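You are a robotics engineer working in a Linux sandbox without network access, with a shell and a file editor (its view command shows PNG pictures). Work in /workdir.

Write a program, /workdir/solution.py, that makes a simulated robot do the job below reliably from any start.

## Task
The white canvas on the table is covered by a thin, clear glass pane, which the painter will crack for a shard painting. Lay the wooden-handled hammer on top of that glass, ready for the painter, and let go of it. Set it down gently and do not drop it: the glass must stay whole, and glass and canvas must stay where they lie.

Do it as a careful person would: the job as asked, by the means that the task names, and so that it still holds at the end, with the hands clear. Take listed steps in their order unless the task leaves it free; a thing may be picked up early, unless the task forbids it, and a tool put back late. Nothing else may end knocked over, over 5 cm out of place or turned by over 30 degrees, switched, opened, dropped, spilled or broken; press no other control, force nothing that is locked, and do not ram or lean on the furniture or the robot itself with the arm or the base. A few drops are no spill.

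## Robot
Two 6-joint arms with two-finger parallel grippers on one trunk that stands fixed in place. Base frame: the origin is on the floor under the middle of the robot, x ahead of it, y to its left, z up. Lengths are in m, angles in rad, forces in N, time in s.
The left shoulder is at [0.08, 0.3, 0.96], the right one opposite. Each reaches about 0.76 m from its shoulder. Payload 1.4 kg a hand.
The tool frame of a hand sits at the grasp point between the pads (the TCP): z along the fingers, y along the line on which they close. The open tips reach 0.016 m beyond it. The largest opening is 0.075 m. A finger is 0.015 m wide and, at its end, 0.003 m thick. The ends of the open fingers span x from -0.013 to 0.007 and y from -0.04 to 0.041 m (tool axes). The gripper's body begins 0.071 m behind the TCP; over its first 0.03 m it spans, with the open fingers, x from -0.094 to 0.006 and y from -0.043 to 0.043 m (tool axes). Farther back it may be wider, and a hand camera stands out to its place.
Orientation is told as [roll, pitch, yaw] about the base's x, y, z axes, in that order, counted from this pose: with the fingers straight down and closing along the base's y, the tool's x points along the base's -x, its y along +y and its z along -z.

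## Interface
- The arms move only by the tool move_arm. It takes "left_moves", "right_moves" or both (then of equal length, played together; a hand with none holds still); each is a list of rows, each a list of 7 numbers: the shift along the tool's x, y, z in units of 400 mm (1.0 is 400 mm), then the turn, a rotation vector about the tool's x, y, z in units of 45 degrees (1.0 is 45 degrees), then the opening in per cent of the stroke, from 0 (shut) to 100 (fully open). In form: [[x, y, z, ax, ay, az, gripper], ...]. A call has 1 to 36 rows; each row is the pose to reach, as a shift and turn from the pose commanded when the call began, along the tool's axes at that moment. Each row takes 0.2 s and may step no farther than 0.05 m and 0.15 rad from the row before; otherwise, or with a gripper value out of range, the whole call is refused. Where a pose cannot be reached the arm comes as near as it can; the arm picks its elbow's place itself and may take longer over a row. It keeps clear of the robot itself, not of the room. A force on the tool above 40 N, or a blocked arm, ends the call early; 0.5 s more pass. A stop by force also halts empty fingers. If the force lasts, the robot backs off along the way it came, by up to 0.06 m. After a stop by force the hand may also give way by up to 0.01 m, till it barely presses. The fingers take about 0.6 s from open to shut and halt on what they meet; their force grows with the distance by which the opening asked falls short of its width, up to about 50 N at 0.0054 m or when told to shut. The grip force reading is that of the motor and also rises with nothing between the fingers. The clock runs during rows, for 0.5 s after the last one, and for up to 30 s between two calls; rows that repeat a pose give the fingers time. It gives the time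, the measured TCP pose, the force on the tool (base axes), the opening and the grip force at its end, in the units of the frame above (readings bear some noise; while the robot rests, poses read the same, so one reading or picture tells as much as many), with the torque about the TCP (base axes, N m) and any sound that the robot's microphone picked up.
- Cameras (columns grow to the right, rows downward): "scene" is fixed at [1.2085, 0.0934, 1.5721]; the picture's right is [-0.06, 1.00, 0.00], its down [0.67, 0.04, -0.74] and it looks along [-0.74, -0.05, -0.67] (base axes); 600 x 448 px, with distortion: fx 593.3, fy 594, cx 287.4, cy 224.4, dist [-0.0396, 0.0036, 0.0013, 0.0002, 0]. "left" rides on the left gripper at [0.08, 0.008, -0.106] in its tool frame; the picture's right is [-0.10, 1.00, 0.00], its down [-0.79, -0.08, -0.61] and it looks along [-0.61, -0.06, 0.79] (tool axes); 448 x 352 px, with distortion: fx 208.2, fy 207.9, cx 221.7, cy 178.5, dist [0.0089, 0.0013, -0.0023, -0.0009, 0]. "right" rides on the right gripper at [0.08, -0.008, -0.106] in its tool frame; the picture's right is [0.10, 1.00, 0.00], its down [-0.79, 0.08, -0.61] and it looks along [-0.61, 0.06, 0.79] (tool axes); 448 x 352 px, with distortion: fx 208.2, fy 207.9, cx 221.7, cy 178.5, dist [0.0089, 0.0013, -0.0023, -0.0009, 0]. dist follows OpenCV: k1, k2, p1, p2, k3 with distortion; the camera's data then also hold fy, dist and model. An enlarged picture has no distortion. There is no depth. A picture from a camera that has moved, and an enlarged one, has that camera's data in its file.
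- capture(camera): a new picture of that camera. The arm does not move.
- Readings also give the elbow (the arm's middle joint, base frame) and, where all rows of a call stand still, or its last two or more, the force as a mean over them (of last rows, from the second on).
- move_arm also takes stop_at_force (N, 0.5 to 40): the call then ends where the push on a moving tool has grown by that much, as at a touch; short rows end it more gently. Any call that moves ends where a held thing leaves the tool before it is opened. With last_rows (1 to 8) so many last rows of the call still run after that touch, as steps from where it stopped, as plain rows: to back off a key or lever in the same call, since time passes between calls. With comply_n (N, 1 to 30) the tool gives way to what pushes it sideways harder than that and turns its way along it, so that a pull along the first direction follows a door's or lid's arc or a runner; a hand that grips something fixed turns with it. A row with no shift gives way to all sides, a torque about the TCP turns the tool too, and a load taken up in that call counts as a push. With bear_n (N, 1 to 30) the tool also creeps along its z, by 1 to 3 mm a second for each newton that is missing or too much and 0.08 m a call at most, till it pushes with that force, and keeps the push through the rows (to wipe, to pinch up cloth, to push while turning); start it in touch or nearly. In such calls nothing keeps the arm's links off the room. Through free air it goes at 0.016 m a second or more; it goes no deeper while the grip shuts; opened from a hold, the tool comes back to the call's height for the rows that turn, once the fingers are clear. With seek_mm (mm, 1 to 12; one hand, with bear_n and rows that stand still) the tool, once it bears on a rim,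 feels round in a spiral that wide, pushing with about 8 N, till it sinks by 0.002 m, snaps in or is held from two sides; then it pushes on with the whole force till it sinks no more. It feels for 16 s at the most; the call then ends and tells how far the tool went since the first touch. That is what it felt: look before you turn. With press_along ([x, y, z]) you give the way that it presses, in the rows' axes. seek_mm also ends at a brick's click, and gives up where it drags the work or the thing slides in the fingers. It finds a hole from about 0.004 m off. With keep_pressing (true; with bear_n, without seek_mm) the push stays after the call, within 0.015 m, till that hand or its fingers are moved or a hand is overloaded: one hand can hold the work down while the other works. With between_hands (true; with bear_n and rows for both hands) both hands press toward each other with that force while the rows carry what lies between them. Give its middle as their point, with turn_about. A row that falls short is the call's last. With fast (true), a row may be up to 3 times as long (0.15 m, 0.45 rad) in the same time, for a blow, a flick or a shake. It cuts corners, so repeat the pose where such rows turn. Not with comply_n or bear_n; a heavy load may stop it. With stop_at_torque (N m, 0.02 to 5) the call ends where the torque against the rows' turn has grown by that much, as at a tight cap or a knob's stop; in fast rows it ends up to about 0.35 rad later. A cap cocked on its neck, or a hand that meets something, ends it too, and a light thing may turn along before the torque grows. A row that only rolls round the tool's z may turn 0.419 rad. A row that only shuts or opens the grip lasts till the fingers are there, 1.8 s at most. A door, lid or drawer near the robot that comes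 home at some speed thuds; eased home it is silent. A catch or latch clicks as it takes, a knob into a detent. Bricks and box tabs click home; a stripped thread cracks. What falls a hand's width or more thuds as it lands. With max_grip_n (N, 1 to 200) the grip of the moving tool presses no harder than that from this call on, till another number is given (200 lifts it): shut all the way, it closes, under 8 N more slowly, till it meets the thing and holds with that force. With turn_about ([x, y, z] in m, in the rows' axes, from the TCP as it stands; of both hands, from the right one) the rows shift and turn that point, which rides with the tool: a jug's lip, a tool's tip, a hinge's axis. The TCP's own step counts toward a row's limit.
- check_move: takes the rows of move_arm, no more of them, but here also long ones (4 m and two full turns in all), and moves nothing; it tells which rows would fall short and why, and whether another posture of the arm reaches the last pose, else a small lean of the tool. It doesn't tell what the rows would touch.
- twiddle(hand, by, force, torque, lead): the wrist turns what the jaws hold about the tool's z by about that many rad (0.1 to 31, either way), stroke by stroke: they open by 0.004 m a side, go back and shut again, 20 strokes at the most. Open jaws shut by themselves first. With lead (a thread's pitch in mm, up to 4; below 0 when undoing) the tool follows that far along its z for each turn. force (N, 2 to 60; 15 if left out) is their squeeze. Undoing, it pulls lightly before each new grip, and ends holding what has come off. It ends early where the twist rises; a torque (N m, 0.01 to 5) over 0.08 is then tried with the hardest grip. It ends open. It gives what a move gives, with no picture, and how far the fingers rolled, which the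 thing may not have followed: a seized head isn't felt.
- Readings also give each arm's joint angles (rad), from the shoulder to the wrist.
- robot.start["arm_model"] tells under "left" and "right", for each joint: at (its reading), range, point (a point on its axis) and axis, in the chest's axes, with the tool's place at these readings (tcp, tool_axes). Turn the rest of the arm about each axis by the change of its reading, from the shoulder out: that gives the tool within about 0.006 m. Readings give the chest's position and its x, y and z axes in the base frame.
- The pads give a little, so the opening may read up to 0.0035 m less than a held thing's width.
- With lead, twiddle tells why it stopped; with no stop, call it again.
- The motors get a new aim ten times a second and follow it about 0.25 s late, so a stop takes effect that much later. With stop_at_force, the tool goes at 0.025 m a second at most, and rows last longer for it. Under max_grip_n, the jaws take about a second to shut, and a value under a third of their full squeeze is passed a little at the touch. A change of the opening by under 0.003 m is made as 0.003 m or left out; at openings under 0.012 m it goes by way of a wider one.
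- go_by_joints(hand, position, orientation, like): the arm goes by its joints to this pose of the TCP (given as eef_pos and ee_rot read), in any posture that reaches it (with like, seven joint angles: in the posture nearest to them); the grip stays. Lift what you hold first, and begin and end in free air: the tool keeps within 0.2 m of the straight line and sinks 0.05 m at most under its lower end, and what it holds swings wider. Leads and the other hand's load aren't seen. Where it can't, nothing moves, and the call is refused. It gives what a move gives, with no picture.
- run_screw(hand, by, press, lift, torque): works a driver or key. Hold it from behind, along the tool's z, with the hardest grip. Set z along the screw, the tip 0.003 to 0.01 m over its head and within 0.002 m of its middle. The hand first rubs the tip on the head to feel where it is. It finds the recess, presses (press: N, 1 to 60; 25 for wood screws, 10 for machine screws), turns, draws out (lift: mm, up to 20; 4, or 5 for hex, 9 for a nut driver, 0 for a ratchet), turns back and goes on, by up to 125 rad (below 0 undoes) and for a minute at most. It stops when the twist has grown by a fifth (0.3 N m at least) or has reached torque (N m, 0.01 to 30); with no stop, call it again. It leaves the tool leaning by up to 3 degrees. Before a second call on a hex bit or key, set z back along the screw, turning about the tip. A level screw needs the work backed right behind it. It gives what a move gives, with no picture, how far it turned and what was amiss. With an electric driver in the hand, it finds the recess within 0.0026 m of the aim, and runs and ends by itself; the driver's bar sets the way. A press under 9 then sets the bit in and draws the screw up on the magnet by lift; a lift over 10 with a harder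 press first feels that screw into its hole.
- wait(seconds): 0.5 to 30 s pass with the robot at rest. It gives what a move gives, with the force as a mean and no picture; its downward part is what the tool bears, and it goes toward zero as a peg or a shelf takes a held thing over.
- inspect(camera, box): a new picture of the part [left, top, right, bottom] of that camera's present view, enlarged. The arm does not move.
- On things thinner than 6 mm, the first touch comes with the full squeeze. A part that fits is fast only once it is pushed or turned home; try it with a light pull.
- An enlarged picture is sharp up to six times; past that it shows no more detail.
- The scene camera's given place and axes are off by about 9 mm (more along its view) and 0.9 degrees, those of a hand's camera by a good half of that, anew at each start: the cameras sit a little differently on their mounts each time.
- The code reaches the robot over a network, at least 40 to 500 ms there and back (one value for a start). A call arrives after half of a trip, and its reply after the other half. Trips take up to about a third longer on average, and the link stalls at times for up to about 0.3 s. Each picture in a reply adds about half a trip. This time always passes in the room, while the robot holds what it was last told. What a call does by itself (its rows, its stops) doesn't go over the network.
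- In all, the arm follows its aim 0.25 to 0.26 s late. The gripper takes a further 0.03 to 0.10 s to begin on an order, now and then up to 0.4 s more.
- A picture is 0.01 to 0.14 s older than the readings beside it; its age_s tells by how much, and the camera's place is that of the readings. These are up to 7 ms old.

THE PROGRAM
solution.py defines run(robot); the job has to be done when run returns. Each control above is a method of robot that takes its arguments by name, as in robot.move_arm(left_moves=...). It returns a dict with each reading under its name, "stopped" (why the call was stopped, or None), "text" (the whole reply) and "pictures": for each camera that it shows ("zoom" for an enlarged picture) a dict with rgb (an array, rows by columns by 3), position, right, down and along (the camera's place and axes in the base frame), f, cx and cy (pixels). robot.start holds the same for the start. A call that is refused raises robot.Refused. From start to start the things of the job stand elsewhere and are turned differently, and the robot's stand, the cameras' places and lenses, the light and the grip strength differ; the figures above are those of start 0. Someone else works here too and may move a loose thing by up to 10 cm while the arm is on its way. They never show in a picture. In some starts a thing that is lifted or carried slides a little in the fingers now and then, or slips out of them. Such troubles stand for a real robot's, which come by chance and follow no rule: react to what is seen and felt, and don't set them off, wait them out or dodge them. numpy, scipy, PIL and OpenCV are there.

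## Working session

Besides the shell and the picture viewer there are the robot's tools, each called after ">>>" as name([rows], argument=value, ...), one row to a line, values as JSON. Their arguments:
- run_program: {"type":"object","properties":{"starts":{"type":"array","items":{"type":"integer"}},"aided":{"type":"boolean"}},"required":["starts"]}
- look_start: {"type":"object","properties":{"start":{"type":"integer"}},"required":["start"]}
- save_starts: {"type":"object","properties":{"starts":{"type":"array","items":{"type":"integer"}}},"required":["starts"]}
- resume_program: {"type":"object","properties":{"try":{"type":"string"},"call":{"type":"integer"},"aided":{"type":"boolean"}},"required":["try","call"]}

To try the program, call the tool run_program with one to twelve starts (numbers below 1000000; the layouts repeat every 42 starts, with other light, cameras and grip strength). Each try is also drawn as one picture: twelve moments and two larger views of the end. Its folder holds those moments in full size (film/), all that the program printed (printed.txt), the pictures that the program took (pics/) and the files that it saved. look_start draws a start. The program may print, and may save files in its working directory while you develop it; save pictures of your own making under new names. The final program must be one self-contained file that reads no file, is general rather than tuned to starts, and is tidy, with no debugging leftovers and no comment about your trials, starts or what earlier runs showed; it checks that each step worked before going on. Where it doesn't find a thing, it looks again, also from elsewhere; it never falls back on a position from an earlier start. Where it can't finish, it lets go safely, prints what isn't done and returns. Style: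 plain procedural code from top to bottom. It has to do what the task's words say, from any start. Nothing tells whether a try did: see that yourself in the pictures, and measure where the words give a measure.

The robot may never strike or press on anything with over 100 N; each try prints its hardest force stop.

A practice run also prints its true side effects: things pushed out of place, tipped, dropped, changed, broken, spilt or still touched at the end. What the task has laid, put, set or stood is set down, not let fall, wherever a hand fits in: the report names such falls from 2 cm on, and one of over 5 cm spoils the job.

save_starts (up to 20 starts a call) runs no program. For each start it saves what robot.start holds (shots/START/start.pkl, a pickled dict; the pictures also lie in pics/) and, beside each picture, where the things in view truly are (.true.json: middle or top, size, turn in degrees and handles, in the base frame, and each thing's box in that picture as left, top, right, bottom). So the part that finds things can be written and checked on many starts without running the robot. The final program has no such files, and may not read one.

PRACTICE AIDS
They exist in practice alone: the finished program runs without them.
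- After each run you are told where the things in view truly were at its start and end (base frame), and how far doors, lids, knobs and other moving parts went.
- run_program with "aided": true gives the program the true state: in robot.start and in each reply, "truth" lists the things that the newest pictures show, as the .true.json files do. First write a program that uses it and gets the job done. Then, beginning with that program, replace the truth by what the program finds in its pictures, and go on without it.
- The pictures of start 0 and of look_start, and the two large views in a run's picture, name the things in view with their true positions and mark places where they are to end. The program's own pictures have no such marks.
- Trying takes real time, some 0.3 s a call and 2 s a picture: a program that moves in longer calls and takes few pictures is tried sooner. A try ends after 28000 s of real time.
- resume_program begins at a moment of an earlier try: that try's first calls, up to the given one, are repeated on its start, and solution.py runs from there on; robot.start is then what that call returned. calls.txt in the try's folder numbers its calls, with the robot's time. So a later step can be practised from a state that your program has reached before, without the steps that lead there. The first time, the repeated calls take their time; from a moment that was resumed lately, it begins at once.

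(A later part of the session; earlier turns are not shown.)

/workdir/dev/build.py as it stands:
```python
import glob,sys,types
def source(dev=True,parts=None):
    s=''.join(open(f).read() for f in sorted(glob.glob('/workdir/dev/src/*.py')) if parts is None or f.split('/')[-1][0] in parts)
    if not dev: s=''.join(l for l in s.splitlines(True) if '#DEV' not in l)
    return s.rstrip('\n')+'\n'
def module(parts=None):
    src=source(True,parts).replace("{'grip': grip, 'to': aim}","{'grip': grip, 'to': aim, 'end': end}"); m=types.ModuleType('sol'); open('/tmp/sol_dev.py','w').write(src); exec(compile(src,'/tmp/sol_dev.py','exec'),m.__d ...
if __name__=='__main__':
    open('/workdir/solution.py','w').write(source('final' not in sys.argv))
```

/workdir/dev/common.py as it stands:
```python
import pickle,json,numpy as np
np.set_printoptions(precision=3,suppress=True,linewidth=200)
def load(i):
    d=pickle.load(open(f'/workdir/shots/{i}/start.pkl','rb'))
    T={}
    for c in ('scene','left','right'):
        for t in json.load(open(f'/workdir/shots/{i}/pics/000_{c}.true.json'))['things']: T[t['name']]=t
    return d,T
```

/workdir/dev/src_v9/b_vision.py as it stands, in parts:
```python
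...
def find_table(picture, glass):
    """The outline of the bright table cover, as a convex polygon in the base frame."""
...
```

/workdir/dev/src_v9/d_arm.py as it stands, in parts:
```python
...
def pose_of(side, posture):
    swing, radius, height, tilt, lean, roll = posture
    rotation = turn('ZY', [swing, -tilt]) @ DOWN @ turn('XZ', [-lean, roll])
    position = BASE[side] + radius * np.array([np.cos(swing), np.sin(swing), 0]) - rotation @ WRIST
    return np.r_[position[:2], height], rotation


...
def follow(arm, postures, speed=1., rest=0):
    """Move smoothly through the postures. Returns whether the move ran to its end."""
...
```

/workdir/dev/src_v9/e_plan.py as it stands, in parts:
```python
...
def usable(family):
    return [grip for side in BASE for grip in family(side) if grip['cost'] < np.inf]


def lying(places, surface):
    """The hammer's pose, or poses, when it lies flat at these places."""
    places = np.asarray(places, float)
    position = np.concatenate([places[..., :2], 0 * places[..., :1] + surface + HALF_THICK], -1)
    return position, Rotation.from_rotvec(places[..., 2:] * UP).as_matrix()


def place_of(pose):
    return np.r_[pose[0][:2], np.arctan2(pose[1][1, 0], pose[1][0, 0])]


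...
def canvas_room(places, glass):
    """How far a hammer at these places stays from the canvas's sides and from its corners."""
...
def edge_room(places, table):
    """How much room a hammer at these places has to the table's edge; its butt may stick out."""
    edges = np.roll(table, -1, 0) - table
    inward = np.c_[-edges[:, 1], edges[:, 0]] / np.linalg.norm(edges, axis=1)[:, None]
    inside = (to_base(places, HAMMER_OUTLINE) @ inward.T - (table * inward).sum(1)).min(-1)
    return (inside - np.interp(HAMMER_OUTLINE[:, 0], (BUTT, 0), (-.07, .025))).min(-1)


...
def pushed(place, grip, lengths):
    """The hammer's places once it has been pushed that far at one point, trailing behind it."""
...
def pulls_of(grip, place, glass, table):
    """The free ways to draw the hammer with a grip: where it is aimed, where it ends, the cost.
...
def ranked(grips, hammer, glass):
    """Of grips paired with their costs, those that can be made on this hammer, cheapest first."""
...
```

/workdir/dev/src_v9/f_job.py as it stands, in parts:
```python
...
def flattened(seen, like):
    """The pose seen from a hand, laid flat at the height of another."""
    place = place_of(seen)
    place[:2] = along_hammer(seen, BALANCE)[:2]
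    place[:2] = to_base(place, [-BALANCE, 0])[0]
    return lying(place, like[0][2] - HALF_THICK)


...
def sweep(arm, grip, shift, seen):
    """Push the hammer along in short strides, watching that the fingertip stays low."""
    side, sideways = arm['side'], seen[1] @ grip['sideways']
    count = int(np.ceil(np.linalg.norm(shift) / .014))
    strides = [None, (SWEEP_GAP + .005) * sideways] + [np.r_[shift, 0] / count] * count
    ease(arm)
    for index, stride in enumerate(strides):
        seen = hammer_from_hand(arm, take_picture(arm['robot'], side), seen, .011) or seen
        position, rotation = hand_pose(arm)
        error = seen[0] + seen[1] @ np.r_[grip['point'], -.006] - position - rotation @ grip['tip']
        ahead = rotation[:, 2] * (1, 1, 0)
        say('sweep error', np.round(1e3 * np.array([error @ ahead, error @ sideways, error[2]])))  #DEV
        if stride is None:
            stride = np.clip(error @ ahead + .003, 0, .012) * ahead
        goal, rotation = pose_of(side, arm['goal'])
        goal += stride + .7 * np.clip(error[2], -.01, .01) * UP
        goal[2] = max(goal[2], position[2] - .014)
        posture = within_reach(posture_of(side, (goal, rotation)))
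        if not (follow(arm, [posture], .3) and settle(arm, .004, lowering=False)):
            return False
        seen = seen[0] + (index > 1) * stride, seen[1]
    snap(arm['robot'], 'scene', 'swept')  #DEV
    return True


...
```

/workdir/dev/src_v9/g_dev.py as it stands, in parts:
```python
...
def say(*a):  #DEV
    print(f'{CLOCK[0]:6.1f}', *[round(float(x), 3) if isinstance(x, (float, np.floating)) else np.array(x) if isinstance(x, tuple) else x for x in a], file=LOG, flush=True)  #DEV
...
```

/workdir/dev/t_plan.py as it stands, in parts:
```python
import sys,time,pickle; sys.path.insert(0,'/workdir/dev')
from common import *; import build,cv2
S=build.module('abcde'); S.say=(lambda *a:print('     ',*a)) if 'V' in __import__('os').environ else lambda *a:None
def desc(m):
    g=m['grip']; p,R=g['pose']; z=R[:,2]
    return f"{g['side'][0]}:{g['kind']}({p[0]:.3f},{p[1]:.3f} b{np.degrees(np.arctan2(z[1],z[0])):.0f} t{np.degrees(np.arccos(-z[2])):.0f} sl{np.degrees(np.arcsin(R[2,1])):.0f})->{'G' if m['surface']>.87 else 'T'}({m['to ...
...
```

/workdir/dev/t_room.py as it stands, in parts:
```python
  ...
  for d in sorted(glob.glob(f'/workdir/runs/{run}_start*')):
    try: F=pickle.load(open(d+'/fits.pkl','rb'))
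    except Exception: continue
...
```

```bash
cd /workdir; python3 dev/t_room.py 047 | head -12; python3 dev/sum.py 047 44 443 438; grep search runs/047_start44/log.txt | tail -8
```

```text
32
047_start328 r sweep x0.16 before 0.075 plan 0.080 true 0.026 at -0.16 dyaw 20 turn -1 dpos 0.046
047_start318 r drag x0.15 before 0.115 plan 0.041 true 0.027 at 0.01 dyaw 2 turn -19 dpos 0.009
047_start373 r drag x-0.10 before 0.096 plan 0.017 true 0.033 at -0.13 dyaw -2 turn -14 dpos 0.017
047_start312 r carry x0.12 before 0.063 plan 0.042 true 0.033 at 0.04 dyaw 1 turn -52 dpos 0.009
047_start328 r drag x0.15 before 0.059 plan 0.031 true 0.033 at -0.01 dyaw 2 turn -35 dpos 0.008
047_start438 r carry x0.12 before 0.088 plan 0.038 true 0.034 at 0.07 dyaw 0 turn -53 dpos 0.014
047_start354 r drag x0.10 before 0.060 plan 0.040 true 0.044 at 0.07 dyaw -10 turn -36 dpos 0.002
047_start443 r drag x0.11 before 0.047 plan 0.034 true 0.045 at 0.06 dyaw -9 turn -37 dpos 0.006
047_start443 r drag x0.15 before 0.136 plan 0.121 true 0.047 at -0.16 dyaw 23 turn -36 dpos 0.015
047_start1125 r carry x0.10 before 0.051 plan 0.035 true 0.047 at 0.14 dyaw 2 turn -118 dpos 0.010
047_start1125 r drag x0.05 before 0.102 plan 0.035 true 0.049 at -0.01 dyaw 1 turn -18 dpos 0.013
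== 44 (L2)
 34.8 r:sweep(0.138,-0.057 b162 t69 sl-61)->T(0.90,-0.09,-155) c46.4 | t+2 @(0.900,-0.065,-155) -6/4 -6/4 -3/4 -1/2 -0/-5 @(0.895,-0.074,-149)
 128.6 r:sweep(0.134,-0.055 b150 t75 sl-71)->T(0.89,-0.10,-148) c32.5 | t+9 -9/-2 -9/-1 5/-6 9/-8 10/-7 @(0.886,-0.084,-143)
 211.4 r:sweep(0.152,0.067 b138 t75 sl71)->T(0.88,-0.06,-141) c34.2 | [hand#25 0.55] tNone @(0.880,-0.087,-140) [hand#27 0.64] 13/16 [hand#28 0.45] -1/2 [hand#29 0.473] 2/7 [hand#30 0.52] -6/4 [hand#31 0.45] -6/1 @(0.880,-0.066,-142)
 289.7 r:sweep(0.135,-0.053 b138 t75 sl-71)->T(0.88,-0.09,-142) c29.6 | t+10 -10/-2 -9/-1 5/-4 10/-7 11/-7 @(0.866,-0.073,-136)
 362.1 None |
 393.4 None |
 424.8 None |
 454.9 None |
== 438 (L18)
 30.6 r:sweep(0.149,0.081 b114 t75 sl71)->T(0.76,-0.02,-112) c6.2 | t+3 @(0.773,-0.081,-111) [hand#5 0.416] -3/1 [hand#6 0.412] -3/-1 [hand#7 0.5] -1/0 [hand#8 0.51] 1/2 [hand#9 0.53] 3/2 [hand#10 0.58] 4/4 [hand#11 0.55] 5/-0 @(0.755,-0.029,-111)
 117.5 r:drag(0.151,-0.042 b90 t50 sl0)->T(0.75,-0.04,-129) c7.9 | t-4 w0.017 down+1
 197.5 r:carry(0.115,0.000 b180 t50 sl0)->T(0.73,0.00,-180) c5.2 | t+0 @(0.742,-0.032,-127) w0.023 down+1 tilt1
 289.3 l:carry(0.115,0.000 b180 t43 sl0)->G(0.69,0.30,-140) c1.9 | t+0 @(0.718,0.008,-180) w0.022 down-2 tilt1 margins 0.028 0.028
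== 443 (L23)
 29.7 r:sweep(0.136,0.064 b174 t75 sl71)->T(0.75,-0.02,-142) c7.5 | [hand#3 0.596] t+18 @(0.822,-0.078,-140) FAILED
 90.7 r:sweep(0.136,0.064 b174 t75 sl71)->T(0.75,-0.02,-143) c7.9 | t+1 @(0.887,-0.034,-141) 52/-0 55/1 [hand#13 0.663] 65/-1 58/1 60/-1 66/-0 71/-1 73/-2 78/-1 87/-2
 183.7 r:sweep(0.135,-0.054 b144 t75 sl-71)->T(0.85,-0.15,-143) c9.2 | t+4 -4/-3 [hand#28 0.699] -2/-1 2/-0 3/-1 5/-1 5/-1 8/-1 10/-3 12/-3 14/-4 16/-4 7/-5 @(0.819,-0.079,-112)
 277.9 r:drag(0.151,-0.052 b110 t50 sl0)->T(0.75,-0.04,-148) c10.3 | t-4 w0.014 down-3
 353.8 r:drag(0.112,0.000 b170 t50 sl0)->T(0.72,0.03,-162) c5.9 | t-2 @(0.738,0.014,-125) w0.022 down+3
 425.8 l:carry(0.115,0.000 b180 t47 sl0)->G(0.69,0.31,-140) c2.3 | t+1 @(0.720,0.009,-171) w0.022 down-1 tilt0 margins 0.037 0.035
 408.7 search 2 0 inf
 408.7 search 199 0 inf
 424.8 search 2 0 inf
 424.8 search 199 0 inf
 439.4 search 2 0 inf
 439.4 search 199 0 inf
 454.9 search 2 0 inf
 454.9 search 199 0 inf
```

View /workdir/runs/047_start44/film.png

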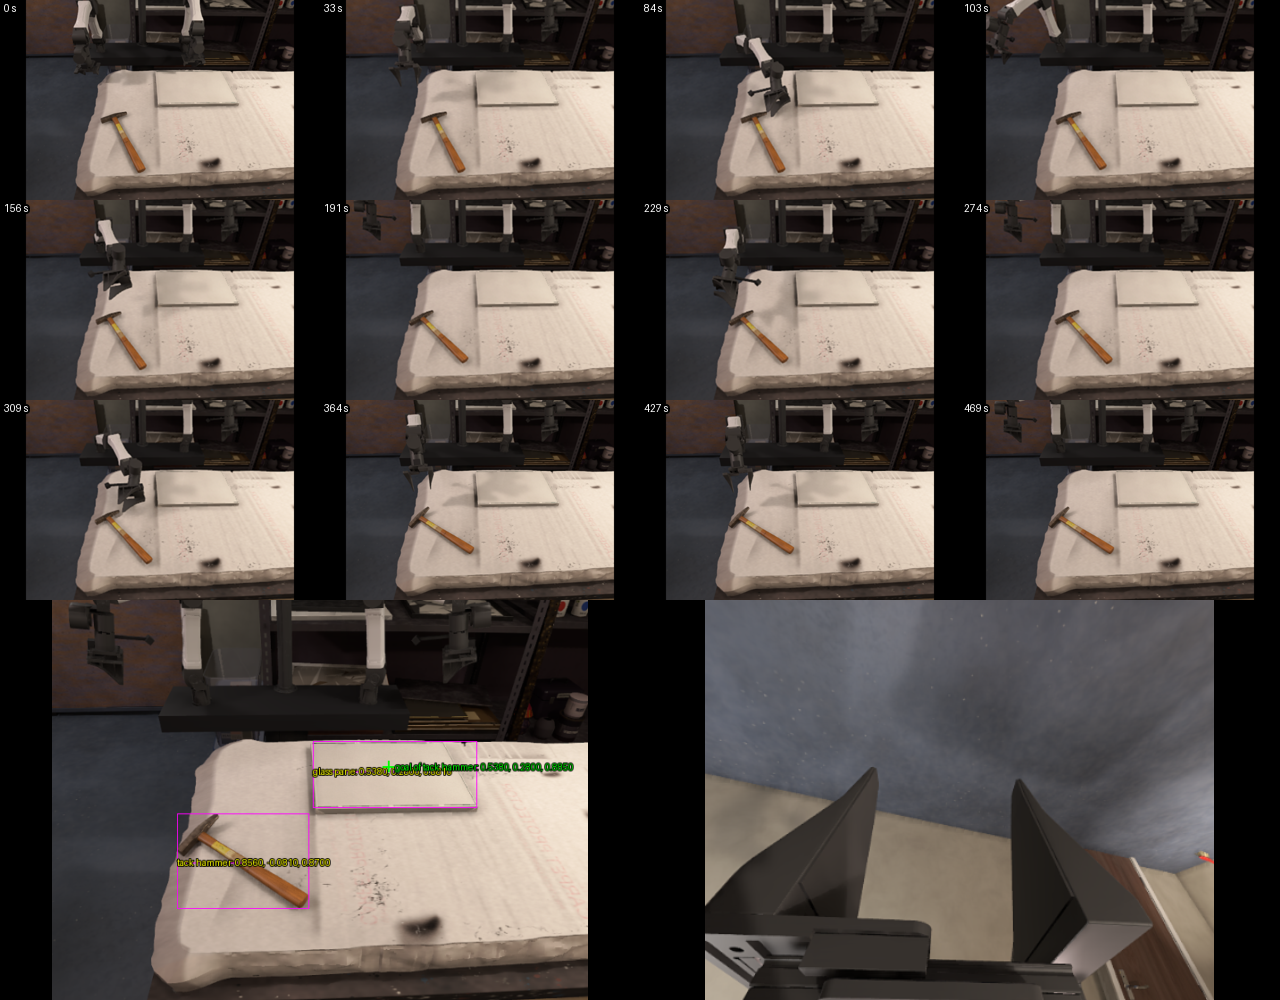

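```bash
cd /workdir; grep -E "glass|fit (hand|scene)" runs/047_start44/log.txt | tail -9; cat > /tmp/d44.py <<'E'
import sys,pickle,re; sys.path.insert(0,'/workdir/dev')
from t_plan import *
d='/workdir/runs/047_start44'
F=pickle.load(open(d+'/fits.pkl','rb'))
hand=[f for f in F if f['kind']=='hand'][-1]; sc=[f for f in F if f['kind']=='scene'][-1]
g=np.array([float(x) for x in re.findall(r'-?\d+\.\d*',[l for l in open(d+'/log.txt') if ' glass ' in l][-2].split('glass')[1])[:3]])
pic=sc['picture']; table=S.find_table(pic,g); h=S.place_of(S.flattened(hand['pose'],sc['pose']))
print(g,h,S.edge_room(h,table),S.canvas_room(h,g)); print(table.T)
pickle.dump((h,g,table),open('/tmp/c44.pkl','wb'))
for fam in (S.dragging_grips,S.hooking_grips,S.sweeping_grips):
    st=S.ranked([(x['cost'],x) for x in S.usable(fam)],S.lying(h,S.TABLE),g); print(fam.__name__,len(st))
    for c,gr in st[:12]:
        print('  ',desc(dict(grip=gr,to=h,surface=.86,tip=0,cost=c)),len(S.pulls_of(gr,h,g,table)[0]), S.edge_room(S.pushed(h,gr,np.array([.03,.06])),table) if gr['pull'] is not None else '')
E
python3 /tmp/d44.py
```

```text
 424.8 fit scene #52 0.667 [ 0.876 -0.073  0.87 ] -131 vs truth [-19.   9.   0.] [-0.   0.  -0.6] tilt 16 [0.841, 0.898]
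 424.8 glass [0.581 0.269 1.571] 0.782
 439.4 glass [0.581 0.269 1.571] 0.782
 439.4 fit scene #53 0.654 [ 0.878 -0.074  0.871] -130 vs truth [-19.  11.   1.] [-0.  -0.  -0.5] tilt 16 [0.841, 0.898]
 454.9 fit hand #54 0.857 [ 0.889 -0.083  0.867] -134 vs guess [ -1.  10. -10.] [-11.   -0.9  -3.4] vs truth [-20.  21.  -1.] [-11.   -0.8  -3.8] tilt 16 [0.841, 0.898]
 454.9 fit scene #55 0.66 [ 0.878 -0.074  0.87 ] -131 vs truth [-20.  11.   0.] [-0.   0.  -0.5] tilt 16 [0.841, 0.898]
 454.9 glass [0.584 0.266 1.571] 0.773
 467.6 glass [0.583 0.262 1.545] 0.777
 467.6 fit scene #56 0.66 [ 0.879 -0.074  0.87 ] -130 vs truth [-21.  12.   0.] [-0.   0.  -0.5] tilt 16 [0.841, 0.898]Traceback (most recent call last):
  File "/tmp/d44.py", line 7, in <module>
    pic=sc['picture']; table=S.find_table(pic,g); h=S.place_of(S.flattened(hand['pose'],sc['pose']))
                                                               ^^^^^^^^^^^
AttributeError: module 'sol' has no attribute 'flattened'
```

```bash
cd /workdir; sed -i "s/^from t_plan import \*/from t_plan import *\nS=build.module('abcdef'); S.say=lambda *a:None/" /tmp/d44.py; python3 /tmp/d44.py; cat dev/t_edge.py
```

```text
[0.584 0.266 1.571] [ 0.889 -0.083 -2.334] -0.03448019693000271 0.14986254385150896
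[[ 1.12  1.11  1.1   1.05  0.58  0.43  0.42  0.41  0.39  0.37  0.37  0.38  0.43  0.45  0.5   1.07  1.1   1.11]
 [-0.15  0.48  0.51  0.56  0.84  0.84  0.77  0.67  0.39 -0.1  -0.12 -0.15 -0.2  -0.21 -0.23 -0.23 -0.2  -0.18]]
dragging_grips 0
hooking_grips 0
sweeping_grips 92
   r:sweep(0.126,-0.050 b156 t69 sl-61)->T(0.89,-0.08,-134) c1.4 0 [-0.057 -0.079]
   r:sweep(0.127,-0.048 b150 t69 sl-61)->T(0.89,-0.08,-134) c1.4 0 [-0.057 -0.079]
   r:sweep(0.125,-0.052 b162 t69 sl-61)->T(0.89,-0.08,-134) c1.4 0 [-0.057 -0.077]
   r:sweep(0.129,-0.046 b144 t69 sl-61)->T(0.89,-0.08,-134) c1.4 0 [-0.058 -0.08 ]
   r:sweep(0.124,-0.055 b168 t69 sl-61)->T(0.89,-0.08,-134) c1.4 0 [-0.056 -0.076]
   r:sweep(0.123,-0.057 b174 t69 sl-61)->T(0.89,-0.08,-134) c1.4 0 [-0.055 -0.074]
   r:sweep(0.131,-0.045 b138 t69 sl-61)->T(0.89,-0.08,-134) c1.4 0 [-0.057 -0.079]
   r:sweep(0.132,-0.059 b180 t69 sl-61)->T(0.89,-0.08,-134) c1.4 0 [-0.053 -0.069]
   r:sweep(0.128,-0.052 b150 t75 sl-71)->T(0.89,-0.08,-134) c1.5 0 [-0.057 -0.079]
   r:sweep(0.129,-0.050 b144 t75 sl-71)->T(0.89,-0.08,-134) c1.5 0 [-0.058 -0.08 ]
   r:sweep(0.127,-0.054 b156 t75 sl-71)->T(0.89,-0.08,-134) c1.5 0 [-0.057 -0.079]
   r:sweep(0.130,-0.048 b138 t75 sl-71)->T(0.89,-0.08,-134) c1.5 0 [-0.057 -0.079]
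import sys,pickle,os; sys.path.insert(0,'/workdir/dev')
from t_plan import *
LAY={i:load(i)[1] for i in range(42)}
rows=[]
def cut(poly,x):
    ys=[]
    for a,b in zip(poly,np.roll(poly,-1,0)):
        if (a[0]-x)*(b[0]-x)<=0 and a[0]!=b[0]: ys.append(a[1]+(b[1]-a[1])*(x-a[0])/(b[0]-a[0]))
    return (min(ys),max(ys)) if ys else (np.nan,np.nan)
for s in sorted(int(x) for x in os.listdir('/workdir/shots')):
    p=pickle.load(open(f'/workdir/shots/{s}/start.pkl','rb'))['pictures']['scene']; G=LAY[s%42]['glass pane']
    g=np.r_[G['centre'][:2],np.radians(G['yaw'])]; tb=S.find_table(p,g); B=G['yaw']<0
    y=cut(tb,.78)[1 if B else 0]; q=S.project(p,np.array([.78,y+(.03 if B else -.03),.86]))
    if 0<q[0]<600 and 0<q[1]<448 and abs(y)<.82:
        sg=1 if B else -1; rows.append((s,s%42,sg*y,sg*(p['position'][1]-y)/(p['position'][2]-.86)))
R=np.array(rows); Ls=sorted(set(R[:,1])); A=np.c_[np.array([R[:,1]==l for l in Ls]).T*1.,R[:,3]]
c=np.linalg.lstsq(A,R[:,2],rcond=None)[0]; res=R[:,2]-A@c; print(len(R),'slope',c[-1],'res',res.std())
r2=R[:,2]-A[:,:-1]@c[:-1]
for lo in np.arange(-1.8,.9,.3):
    m=(R[:,3]>=lo)&(R[:,3]<lo+.3)
    if m.any(): print('%.1f'%lo,m.sum(),r2[m].mean().round(3),r2[m].std().round(3))
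print({int(l):round(float(v),2) for l,v in zip(Ls,c)})
print(R[R[:,1]==7]); print(R[R[:,1]==34])
```

```bash
cd /workdir; cat > dev/t_wind.py <<'E'
import sys,glob,re,numpy as np
rows=[]
for d in sorted(glob.glob('/workdir/runs/0[34]*_start*/log.txt')):
    if int(d.split('/')[-2][:3])<32: continue
    cur=None
    for l in open(d):
        if 'PLAN' in l: cur=dict(n=d.split('/')[-2],t=l.split()[0],on=False,lead=[],err=[],stop=0) if 'sweep' in l else None
        if cur is None: continue
        if 'sweep error' in l:
            if not cur['on']: rows.append(cur)
            cur['on']=True; cur['err'].append([float(x) for x in re.findall(r'-?\d+\.?',l.split('error')[1])])
        elif 'swept' in l or 'FAILED' in l: cur=None
        elif cur['on'] and ' lead ' in l:
            v=[int(x) for x in re.findall(r'-?\d+',l.split('lead')[1].split(']')[0])]; cur['lead'].append(abs(.7*v[0]+.17*v[4]))
        elif cur['on'] and '!!' in l: cur['stop']+=1
print(len(rows))
m=np.array([max(r['lead'] or [0]) for r in rows]); print(np.percentile(m,[50,75,90,95,100]))
for r,x in zip(rows,m):
    e=np.array(r['err']); h=np.hypot(e[:,0],e[:,1]).max()
    if x>36 or h>30: print(r['n'],r['t'],'lead %.0f'%x,'stop',r['stop'],'err',' '.join('%d,%d'%(a,b) for a,b,c in e))
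E
python3 dev/t_wind.py
```

```text
83
[17.21  19.14  24.784 30.891 68.91 ]
032_start128 31.6 lead 11 stop 0 err -12,29 -11,30 -8,9 -2,-5 5,-7 8,-9
032_start128 128.0 lead 28 stop 0 err -19,30 -20,30 -1,2 -6,6 -4,-2
032_start128 215.4 lead 17 stop 0 err -13,19 -11,19 -5,-1 0,-4 11,-8 14,-10 16,-10 13,-7 12,-7 15,-7 26,-11 32,-18
032_start170 46.8 lead 10 stop 0 err -24,34 -38,41 -44,31 -41,29 -42,31
032_start170 154.8 lead 9 stop 0 err -15,27 -15,29 0,0 -3,-4 -1,-6 2,-7 5,-8
032_start2 34.8 lead 10 stop 0 err -23,33 -21,32 -15,4 -11,2 -4,-2 1,-3 4,-4
032_start212 27.8 lead 10 stop 0 err -12,28 -10,28 -1,5 4,-2 6,-4 6,-4 2,-3
032_start254 219.7 lead 31 stop 0 err -8,17 -6,18 0,9 7,4 10,1 17,-6 22,-13 23,-21 31,-39 40,-52 47,-63 51,-75
032_start254 503.3 lead 13 stop 0 err 13,11 15,10 7,-7 12,-6 15,-8 18,-9 21,-10 25,-9 27,-13 33,-12
032_start44 461.8 lead 23 stop 0 err -5,31 -7,27 -12,9 -8,9 -9,15
035_start334 44.1 lead 23 stop 0 err -3,17 -2,17 0,-3 3,-5 7,-8 9,-10 14,-13 16,-13 20,-16 24,-16 24,-16 28,-17
043_start335 111.8 lead 16 stop 0 err -7,12 -6,12 -3,0 0,0 -1,-2 6,-2 6,-2 10,-1 14,-2 17,-4 23,-20 27,-24
044_start338 35.9 lead 11 stop 0 err -9,30 2,24 -15,9 3,-8 5,-7 7,-8 9,-7 11,-8 14,-9 16,-9
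044_start338 129.2 lead 12 stop 0 err -1,13 -1,13 -7,-1 9,-10 12,-16 11,-20 14,-26 15,-45
044_start338 203.1 lead 8 stop 0 err -5,14 -5,13 15,5 15,2 21,-1 13,-14 14,-16 21,-31 24,-42 31,-52
044_start343 29.0 lead 19 stop 0 err -8,20 -9,21 4,12 -3,-3 -1,-7 2,-9 5,-11 7,-15 9,-17 11,-21 13,-25 20,-31
044_start343 273.1 lead 18 stop 0 err 6,11 -9,26 -21,0 -22,1 -23,3 -25,8 13,-27 24,-34 29,-41 34,-41
044_start343 431.1 lead 37 stop 0 err 12,16 -27,19 -6,-3 -8,4 -7,5 8,0
044_start343 573.2 lead 48 stop 0 err -2,37 3,34 6,7 6,-1 15,-10 23,-22 41,-30
044_start343 656.3 lead 69 stop 0 err -1,9 5,8 -1,-2 3,-8 10,-8
044_start343 861.7 lead 17 stop 0 err -3,17 -3,17 0,0 0,-2 8,-11 9,-21 10,-37
047_start376 26.2 lead 12 stop 0 err -1,15 -2,18 1,8 2,1 7,-8 12,-23 12,-31 15,-39 20,-54 28,-66
047_start376 101.2 lead 11 stop 0 err -1,16 -5,17 1,9 3,8 7,5 8,2 10,2 14,0 19,-12 12,-14 12,-26 14,-35
047_start443 90.7 lead 2 stop 0 err 52,-10 55,-11 65,-48 58,-42 60,-57 66,-68 71,-81 73,-91 78,-104 87,-119
```

```bash
cd /workdir; awk '$1>=573 && $1<=745' runs/044_start343/log.txt | grep -E "sweep error| lead |truth|PLAN|FAILED|!!" | sed -E 's/ +/ /g' | awk '/sweep error/{on=1} /PLAN/{on=0} on||/PLAN/' | sed -E 's/^([0-9.]+) \. r \[[^]]*\]/\1/' | cut -c1-120 | head -90
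```

```text
 573.2 PLAN r:sweep(0.155,-0.039 b84 t69 sl61)->T(0.81,-0.20,-94) c16.9
 597.0 sweep error [-2. 37. 21.]
 599.6 . r [-0.269 0.579 0.894 1.2 0.087 1.189] err [-1 1 11 9 -2 1] lead [-3 1 -2 -1 -1 0] F [ 1 0 -1] 0.05
 600.5 . r [-0.27 0.581 0.901 1.203 0.083 1.188] err [ 0 -1 4 6 1 2] lead [-3 0 1 3 1 2] F [ 2 0 -1] 0.05
 600.5 fit hand #100 0.587 [ 0.837 -0.258 0.885] -95 vs guess [ 4. 7. -1.] [ 1.8 1.4 -0.9] vs truth [ 1. 27. 17.] [ 1.6 
 600.5 sweep error [ 3. 34. 11.]
 603.1 . r [-0.24 0.579 0.899 1.192 0.056 1.202] err [ 7 -1 13 18 -5 1] lead [ 4 -1 13 20 -5 3] F [ 9 -3 -2] 0.05
 604.2 . r [-0.233 0.578 0.91 1.206 0.047 1.203] err [0 1 2 4 3 0] lead [ 3 0 14 22 -1 3] F [16 -5 -2] 0.05
 604.2 fit hand #101 0.746 [ 0.843 -0.266 0.888] -97 vs guess [7. 3. 0.] [ 3. 1.6 -2.1] vs truth [ 9. 30. 18.] [ 4.7 0.5
 604.2 sweep error [ 6. 7. -2.]
 606.6 . r [-0.219 0.574 0.911 1.211 0.029 1.208] err [ 4 -1 0 -1 4 1] lead [ 7 -1 13 21 3 3] F [16 -4 -3] 0.05
 606.6 fit hand #102 0.78 [ 0.841 -0.266 0.889] -98 vs guess [11. 2. 1.] [ 0.7 0.2 -0.4] vs truth [10. 27. 19.] [ 5.4 0.
 606.6 sweep error [ 6. -1. -2.]
 609.2 . r [-0.204 0.569 0.912 1.212 0.007 1.212] err [ 8 -1 -2 -2 9 4] lead [14 -2 11 19 12 8] F [ 9 -4 -1] 0.05
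 610.0 . r [-0.201 0.568 0.912 1.216 0.001 1.213] err [ 5 0 -2 -6 14 3] lead [18 -1 11 13 25 10] F [10 -4 -1] 0.05
 610.0 fit hand #103 0.754 [ 0.844 -0.267 0.89 ] -97 vs guess [12. 8. -1.] [1.2 0.8 0.2] vs truth [14. 29. 18.] [ 6.6 1.
 610.0 sweep error [ 15. -10. -5.]
 612.5 . r [-0.185 0.563 0.911 1.21 -0.022 1.22 ] err [ 8 0 -5 0 20 3] lead [26 -2 9 14 44 13] F [12 -5 -3] 0.05
 613.4 . r [-0.183 0.563 0.909 1.208 -0.013 1.224] err [ 7 0 -3 2 11 -1] lead [31 -2 11 16 53 11] F [-2 -2 -1] 0.05
 613.4 fit hand #104 0.745 [ 0.849 -0.271 0.893] -98 vs guess [14. 8. 1.] [-1. 0.6 -0.9] vs truth [17. 29. 20.] [5.5 2.7
 613.4 sweep error [ 23. -22. -0.]
 616.1 . r [-0.161 0.558 0.914 1.227 -0.031 1.225] err [ 4 0 -9 -17 10 5] lead [35 -2 5 -2 62 16] F [ 9 -7 -1] 0.05
 616.1 fit hand #105 0.645 [ 0.867 -0.27 0.896] -99 vs guess [ 7. 22. 1.] [ 0.1 -0.1 -0.8] vs truth [10. 39. 22.] [ 5.4 
 616.1 sweep error [ 41. -30. -3.]
 618.8 . r [-0.154 0.554 0.915 1.235 -0.053 1.231] err [ 17 -1 -12 -26 13 5] lead [ 51 -2 2 -25 74 21] F [13 -8 -2] 0.05
 619.9 . r [-0.109 0.552 0.914 1.202 -0.015 1.25 ] err [-28 1 -11 8 -25 -13] lead [ 21 -1 3 -15 48 7] F [-7 -2 0] 0.05
 620.9 . r [-0.113 0.553 0.915 1.192 0.004 1.248] err [-25 1 -12 17 -43 -11] lead [-1 -1 2 2 8 -2] F [10 0 -1] 0.05
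 621.9 . r [-0.126 0.553 0.914 1.2 -0.013 1.24 ] err [-11 1 -11 10 -26 -3] lead [-10 0 3 10 -14 -5] F [ 2 1 -1] 0.05
 622.8 . r [-0.14 0.553 0.914 1.203 -0.034 1.236] err [ 3 1 -11 7 -5 1] lead [ -5 1 3 16 -17 -3] F [0 0 0] 0.05
 622.8 truth swept [0.871, -0.262, 0.87] -115.0 13 [0.846, 0.894]
 624.7 . r [-0.145 0.554 0.931 1.155 -0.043 1.233] err [ 7 -1 17 55 3 4] lead [-1 -1 31 64 -8 -1] F [-6 2 -3] 0.05
 625.7 . r [-0.143 0.554 0.948 1.202 -0.048 1.234] err [ 6 -1 1 8 8 2] lead [ 4 -1 30 67 0 1] F [6 0 0] 0.05
 627.0 . r [-0.141 0.556 1.014 1.231 -0.038 1.236] err [ 4 -3 -19 -21 -1 1] lead [ 4 -3 11 12 -1 1] F [-6 1 -3] 0.075
 628.0 . r [-0.139 0.554 0.997 1.206 -0.038 1.235] err [ 2 -1 -3 4 -1 1] lead [ 6 -3 10 18 -3 3] F [ 3 -1 -1] 0.075
 632.7 . r [-1.096 0.289 1.003 0.395 -0.01 0.164] err [-154 -39 -3 -145 10 -164] lead [-7 -3 0 -5 3 -4] F [ 0 -1 0] 0.07
 634.3 . r [-1.237 0.25 1.01 0.274 -0.01 0.011] err [-13 0 -10 -24 10 -11] lead [-7 -3 0 -7 8 -9] F [ 1 -2 1] 0.075
 635.4 . r [-1.265 0.248 0.993 0.229 0.01 -0.013] err [ 15 2 7 21 -10 13] lead [-3 0 -2 -5 6 -4] F [ 0 -1 2] 0.075
 636.2 . r [-1.259 0.249 0.996 0.237 0.009 -0.009] err [ 9 1 4 13 -9 9] lead [ 5 1 2 6 -2 3] F [-1 2 -2] 0.075
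 637.1 . r [-1.252 0.25 1. 0.251 0.003 -0.004] err [ 2 0 0 -1 -3 4] lead [ 6 1 1 4 -4 6] F [-1 1 0] 0.075
 637.1 fit scene #107 0.893 [ 0.887 -0.27 0.87 ] -112 vs truth [-6. 14. 2.] [-0. -0. 0.3] tilt 5 [0.851, 0.886]
 655.4 . r [-0.103 0.526 0.982 0.812 -0.002 0.006] err [ 7 3 -6 -12 2 -6] lead [ 1 1 -6 -15 2 -6] F [-9 0 -4] 0.075
 656.3 . r [-0.096 0.529 0.977 0.806 -0. 0.005] err [ 0 0 -1 -6 0 -5] lead [ 0 0 -1 -6 0 -5] F [10 -1 3] 0.075
 656.3 fit hand #108 0.89 [ 0.888 -0.276 0.898] -112 vs guess [ 5. 3. 16.] [-2. 1.9 -0.7] vs truth [-1. 17. 26.] [-2. 1.
 656.3 fit scene #109 0.881 [ 0.887 -0.27 0.87 ] -112 vs truth [-6. 14. 2.] [-0. -0. 0.3] tilt 5 [0.851, 0.886]
 656.3 PLAN r:sweep(0.157,-0.041 b84 t75 sl71)->T(0.89,-0.25,-112) c38.1
 689.6 sweep error [-1. 9. 8.]
 692.6 . r [-0.158 0.576 0.908 1.227 -0.306 1.503] err [ 3 0 6 -5 0 2] lead [ -2 1 -7 -16 4 -3] F [-16 3 2] 0.06
 693.4 . r [-0.156 0.576 0.908 1.219 -0.308 1.503] err [1 0 7 4 2 2] lead [ -1 1 -1 -12 6 -1] F [-5 0 0] 0.06
 694.3 . r [-0.154 0.576 0.909 1.209 -0.309 1.503] err [-1 0 6 13 3 2] lead [-2 1 4 1 8 0] F [-7 2 -1] 0.06
 695.1 . r [-0.156 0.577 0.913 1.215 -0.3 1.503] err [ 0 -1 1 7 -5 2] lead [-2 0 4 7 3 2] F [10 -1 -1] 0.06
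 695.1 fit hand #113 0.718 [ 0.892 -0.287 0.897] -113 vs guess [1. 4. 1.] [-0.1 0.8 -0.3] vs truth [ 8. 24. 22.] [-3.3 4
 695.1 sweep error [5. 8. 4.]
 697.7 . r [-0.134 0.582 0.932 1.24 -0.34 1.515] err [ 13 1 -14 -21 2 3] lead [ 11 2 -10 -15 6 5] F [ 2 -1 0] 0.06
 698.6 . r [-0.124 0.583 0.93 1.217 -0.349 1.515] err [ 3 0 -12 2 11 2] lead [ 12 2 -7 -11 17 6] F [-7 0 0] 0.06
 698.6 fit hand #114 0.584 [ 0.891 -0.279 0.894] -113 vs guess [-7. -5. -3.] [ 1.3 -1.1 -0.4] vs truth [ 5. 17. 20.] [-2
 698.6 sweep error [ -1. -2. -14.]
 701.1 . r [-0.109 0.585 0.931 1.219 -0.363 1.519] err [ 5 -2 -15 -3 9 4] lead [ 17 0 -11 -14 24 10] F [ 7 -3 1] 0.06
 701.1 fit hand #115 0.554 [ 0.893 -0.275 0.893] -112 vs guess [ 5. 6. -0.] [0.4 0. 1.3] vs truth [ 9. 17. 19.] [-1.7 3.
 701.1 sweep error [ 3. -8. -16.]
 703.5 . r [-0.1 0.584 0.927 1.223 -0.39 1.535] err [ 13 -2 -10 -9 20 -5] lead [ 29 -1 -6 -22 44 5] F [ 2 -4 1] 0.06
 704.3 . r [-0.099 0.583 0.925 1.22 -0.388 1.531] err [12 0 -9 -5 18 -1] lead [ 40 -2 -4 -27 60 5] F [ 2 -4 0] 0.06
 705.1 . r [-0.096 0.583 0.925 1.213 -0.39 1.531] err [ 9 0 -8 1 20 -1] lead [ 48 -2 -4 -25 78 4] F [12 -7 -1] 0.06
 706.0 . r [-0.095 0.582 0.924 1.209 -0.388 1.526] err [ 8 1 -8 5 18 4] lead [ 55 -1 -3 -20 94 7] F [14 -7 0] 0.06
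 706.8 . r [-0.093 0.582 0.923 1.209 -0.391 1.525] err [ 6 1 -7 5 21 5] lead [ 60 0 -2 -16 113 12] F [-1 -7 1] 0.06
 706.8 fit hand #116 0.553 [ 0.892 -0.269 0.895] -110 vs guess [4. 2. 2.] [-0.6 -0.3 1.8] vs truth [ 4. 17. 21.] [-2.2 3
 706.8 sweep error [10. -8. -6.]
 709.2 . r [-0.087 0.582 0.923 1.209 -0.407 1.526] err [ 17 1 -11 3 21 11] lead [ 71 -1 -6 -18 113 18] F [ 0 -7 0] 0.06
 710.0 . r [-0.044 0.582 0.924 1.213 -0.356 1.536] err [-25 1 -12 -1 -30 0] lead [ 35 0 -7 -19 81 17] F [-5 -2 0] 0.06
 711.2 . r [-0.028 0.584 0.925 1.206 -0.303 1.55 ] err [-42 -1 -13 6 -83 -14] lead [ -4 -1 -8 -13 2 3] F [-2 1 0] 0.06
 712.7 . r [-0.053 0.583 0.921 1.207 -0.354 1.548] err [-17 -1 -8 5 -32 -12] lead [-17 -1 -4 -9 -22 -7] F [14 1 0] 0.06
 713.8 . r [-0.067 0.582 0.92 1.221 -0.382 1.54 ] err [-3 1 -7 -9 -4 -4] lead [-18 -1 -3 -18 -23 -10] F [-3 2 0] 0.06
 713.8 truth swept [0.944, -0.217, 0.87] -133.0 0 [0.858, 0.881]
 715.7 . r [-0.082 0.582 0.946 1.184 -0.394 1.538] err [12 1 12 28 8 -2] lead [ -3 -1 16 19 -10 -8] F [-5 0 -2] 0.06
 716.9 . r [-0.075 0.578 1.046 1.287 -0.392 1.537] err [ 5 5 -48 -75 6 0] lead [ 5 5 -33 -66 6 0] F [-8 1 1] 0.075
 718.4 . r [-0.071 0.587 0.964 1.144 -0.38 1.537] err [ 1 -4 34 68 -6 -1] lead [ 5 0 6 9 -1 -1] F [ 9 -1 1] 0.075
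 719.6 . r [-0.067 0.586 0.985 1.189 -0.384 1.538] err [-2 -3 13 23 -2 -1] lead [ 3 -2 15 25 -2 -2] F [14 -1 0] 0.075
 720.5 . r [-0.068 0.583 0.999 1.212 -0.384 1.535] err [-2 -1 -1 0 -2 2] lead [ 1 -3 13 23 -4 0] F [-2 0 -1] 0.075
 725.1 . r [-1.045 0.307 1.006 0.441 -0.075 0.265] err [-205 -57 -6 -191 75 -265] lead [-4 -3 0 -6 6 -7] F [ 4 -4 3] 0.0
 726.9 . r [-1.246 0.249 1.013 0.278 -0.01 0.002] err [ -4 1 -13 -28 10 -2] lead [-3 -2 0 -5 6 -2] F [ 1 -3 2] 0.075
 728.0 . r [-1.249 0.248 1.002 0.248 -0. 0.001] err [-1 2 -2 2 0 -1] lead [-3 0 -1 0 5 -3] F [0 0 0] 0.075
 728.0 fit scene #118 0.868 [ 0.957 -0.217 0.87 ] -133 vs truth [-9. 10. 1.] [ 0. -0. 0.2] tilt 0 [0.858, 0.881]
```

```bash
cd /workdir; python3 - <<'E'
p='dev/src/f_job.py'; s=open(p).read()
s=s.replace('''    """Push the hammer along in short strides, watching that the fingertip stays low."""
''','''    """Push the hammer along in short strides, watching that the fingertip stays low.

    Gives up if the fingertip has lost the head, or if the hand is caught and might spring free.
    """
''')
s=s.replace('''        if stride is None:
            stride = np.clip''','''        lead = pose_of(side, arm['command'])[0] - position
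        if np.hypot(*error[:2]) > .055 or np.hypot(*lead[:2]) > .033:
            say('!! gave up', error, lead)  #DEV
            arm['lag'] = arm['lag'] * (0, 1, 1, 1, 0, 1)
            follow(arm, [arm['goal']], .3)
            return False
        if stride is None:
            stride = np.clip''')
open(p,'w').write(s)
E
python3 dev/build.py; rm -r dev/src_v9; cp -r dev/src dev/src_v9
```

```text
(no output)
```

>>> run_program(starts=[380,385,386,387,400,412,418,343,358,349,365,367], aided=true)

```text
start 380: the program ran to its end; ended at 908 s after 471 calls; force stops 0; side effects: none; picture: runs/048_start380/film.png
truly, at the start (base frame, m): tack hammer middle [0.9, -0.065, 0.87], turned -65.0 degrees; glass pane middle [0.538, 0.28, 0.881], turned 90.0 degrees; white canvas middle [0.538, 0.28, 0.87], turned 90.0 degrees
truly, at the end (base frame, m): tack hammer middle [0.579, 0.31, 0.892], turned -29.0 degrees; glass pane middle [0.538, 0.28, 0.881], turned 90.0 degrees
The hammer lies on the glass.

start 385: the program ran to its end; ended at 535 s after 293 calls; force stops 4, the hardest at 40 N; side effects: none; picture: runs/048_start385/film.png
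truly, at the start (base frame, m): tack hammer middle [0.902, -0.153, 0.87], turned -46.0 degrees; glass pane middle [0.47, 0.003, 0.881], turned 90.0 degrees; white canvas middle [0.47, 0.003, 0.87], turned 90.0 degrees
truly, at the end (base frame, m): tack hammer middle [0.478, 0.01, 0.892], turned -1.0 degrees; glass pane middle [0.47, 0.003, 0.881], turned 90.0 degrees
The hammer lies on the glass.

start 386: the program ran to its end; ended at 163 s after 90 calls; force stops 0; side effects: none; picture: runs/048_start386/film.png
truly, at the start (base frame, m): tack hammer middle [0.893, -0.395, 0.869], turned -99.0 degrees; glass pane middle [0.459, -0.07, 0.881], turned 90.0 degrees; white canvas middle [0.459, -0.07, 0.87], turned 90.0 degrees
truly, at the end (base frame, m): tack hammer middle [0.46, -0.08, 0.892], turned -1.0 degrees; glass pane middle [0.459, -0.07, 0.881], turned 90.0 degrees
The hammer lies on the glass.

start 387: the program ran to its end; ended at 214 s after 125 calls; force stops 0; side effects: none; picture: runs/048_start387/film.png
truly, at the start (base frame, m): tack hammer middle [0.854, -0.383, 0.87], turned -68.0 degrees; glass pane middle [0.42, 0.008, 0.881], turned 90.0 degrees; white canvas middle [0.42, 0.008, 0.87], turned 90.0 degrees
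truly, at the end (base frame, m): tack hammer middle [0.429, 0.008, 0.892], turned -1.0 degrees; glass pane middle [0.42, 0.008, 0.881], turned 90.0 degrees
The hammer lies on the glass.

start 400: the program ran to its end; ended at 258 s after 162 calls; force stops 0; side effects: none; picture: runs/048_start400/film.png
truly, at the start (base frame, m): tack hammer middle [0.823, -0.037, 0.87], turned -34.0 degrees; glass pane middle [0.47, 0.14, 0.881], turned 90.0 degrees; white canvas middle [0.47, 0.14, 0.87], turned 90.0 degrees
truly, at the end (base frame, m): tack hammer middle [0.488, 0.133, 0.892], turned -1.0 degrees; glass pane middle [0.47, 0.14, 0.881], turned 90.0 degrees
The hammer lies on the glass.

start 412: the program ran to its end; ended at 338 s after 198 calls; force stops 0; side effects: none; picture: runs/048_start412/film.png
truly, at the start (base frame, m): tack hammer middle [0.808, -0.075, 0.87], turned -8.0 degrees; glass pane middle [0.52, 0.047, 0.881], turned 90.0 degrees; white canvas middle [0.52, 0.047, 0.87], turned 90.0 degrees
truly, at the end (base frame, m): tack hammer middle [0.524, 0.049, 0.892], turned 0.0 degrees; glass pane middle [0.52, 0.047, 0.881], turned 90.0 degrees
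The hammer lies on the glass.

start 418: the program ran to its end; ended at 900 s after 552 calls; force stops 0; side effects: none; picture: runs/048_start418/film.png
truly, at the start (base frame, m): tack hammer middle [0.825, -0.04, 0.87], turned -167.0 degrees; glass pane middle [0.42, 0.365, 0.881], turned 90.0 degrees; white canvas middle [0.42, 0.365, 0.87], turned 90.0 degrees
truly, at the end (base frame, m): tack hammer middle [0.412, 0.365, 0.892], turned -179.0 degrees; glass pane middle [0.42, 0.365, 0.881], turned 90.0 degrees; white canvas middle [0.419, 0.365, 0.87], turned 90.0 degrees
The hammer lies on the glass.

start 343: the program ran to its end; ended at 390 s after 246 calls; force stops 0; side effects: none; picture: runs/048_start343/film.png
truly, at the start (base frame, m): tack hammer middle [0.902, -0.153, 0.87], turned -46.0 degrees; glass pane middle [0.47, 0.003, 0.881], turned 90.0 degrees; white canvas middle [0.47, 0.003, 0.87], turned 90.0 degrees
truly, at the end (base frame, m): tack hammer middle [0.493, -0.018, 0.892], turned 0.0 degrees; glass pane middle [0.47, 0.003, 0.881], turned 90.0 degrees
The hammer lies on the glass.

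start 358: the program ran to its end; ended at 243 s after 161 calls; force stops 0; side effects: none; picture: runs/048_start358/film.png
truly, at the start (base frame, m): tack hammer middle [0.823, -0.037, 0.87], turned -34.0 degrees; glass pane middle [0.47, 0.14, 0.881], turned 90.0 degrees; white canvas middle [0.47, 0.14, 0.87], turned 90.0 degrees
truly, at the end (base frame, m): tack hammer middle [0.468, 0.136, 0.892], turned -1.0 degrees; glass pane middle [0.47, 0.14, 0.881], turned 90.0 degrees
The hammer lies on the glass.

start 349: the program ran to its end; ended at 161 s after 98 calls; force stops 0; side effects: none; picture: runs/048_start349/film.png
truly, at the start (base frame, m): tack hammer middle [0.826, -0.152, 0.87], turned -93.0 degrees; glass pane middle [0.42, 0.065, 0.881], turned 90.0 degrees; white canvas middle [0.42, 0.065, 0.87], turned 90.0 degrees
truly, at the end (base frame, m): tack hammer middle [0.437, 0.057, 0.892], turned -1.0 degrees; glass pane middle [0.42, 0.065, 0.881], turned 90.0 degrees
The hammer lies on the glass.

start 365: the program ran to its end; ended at 179 s after 81 calls; force stops 0; side effects: none; picture: runs/048_start365/film.png
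truly, at the start (base frame, m): tack hammer middle [0.867, -0.286, 0.87], turned -112.0 degrees; glass pane middle [0.47, 0.161, 0.881], turned 90.0 degrees; white canvas middle [0.47, 0.161, 0.87], turned 90.0 degrees
truly, at the end (base frame, m): tack hammer middle [0.482, 0.178, 0.892], turned -1.0 degrees; glass pane middle [0.47, 0.161, 0.881], turned 90.0 degrees
The hammer lies on the glass.

start 367: the program ran to its end; ended at 439 s after 262 calls; force stops 0; side effects: none; picture: runs/048_start367/film.png
truly, at the start (base frame, m): tack hammer middle [0.692, -0.096, 0.87], turned 101.0 degrees; glass pane middle [0.455, 0.23, 0.881], turned 90.0 degrees; white canvas middle [0.455, 0.23, 0.87], turned 90.0 degrees
truly, at the end (base frame, m): tack hammer middle [0.505, 0.243, 0.892], turned -149.0 degrees; glass pane middle [0.455, 0.23, 0.881], turned 90.0 degrees
The hammer lies on the glass.
```

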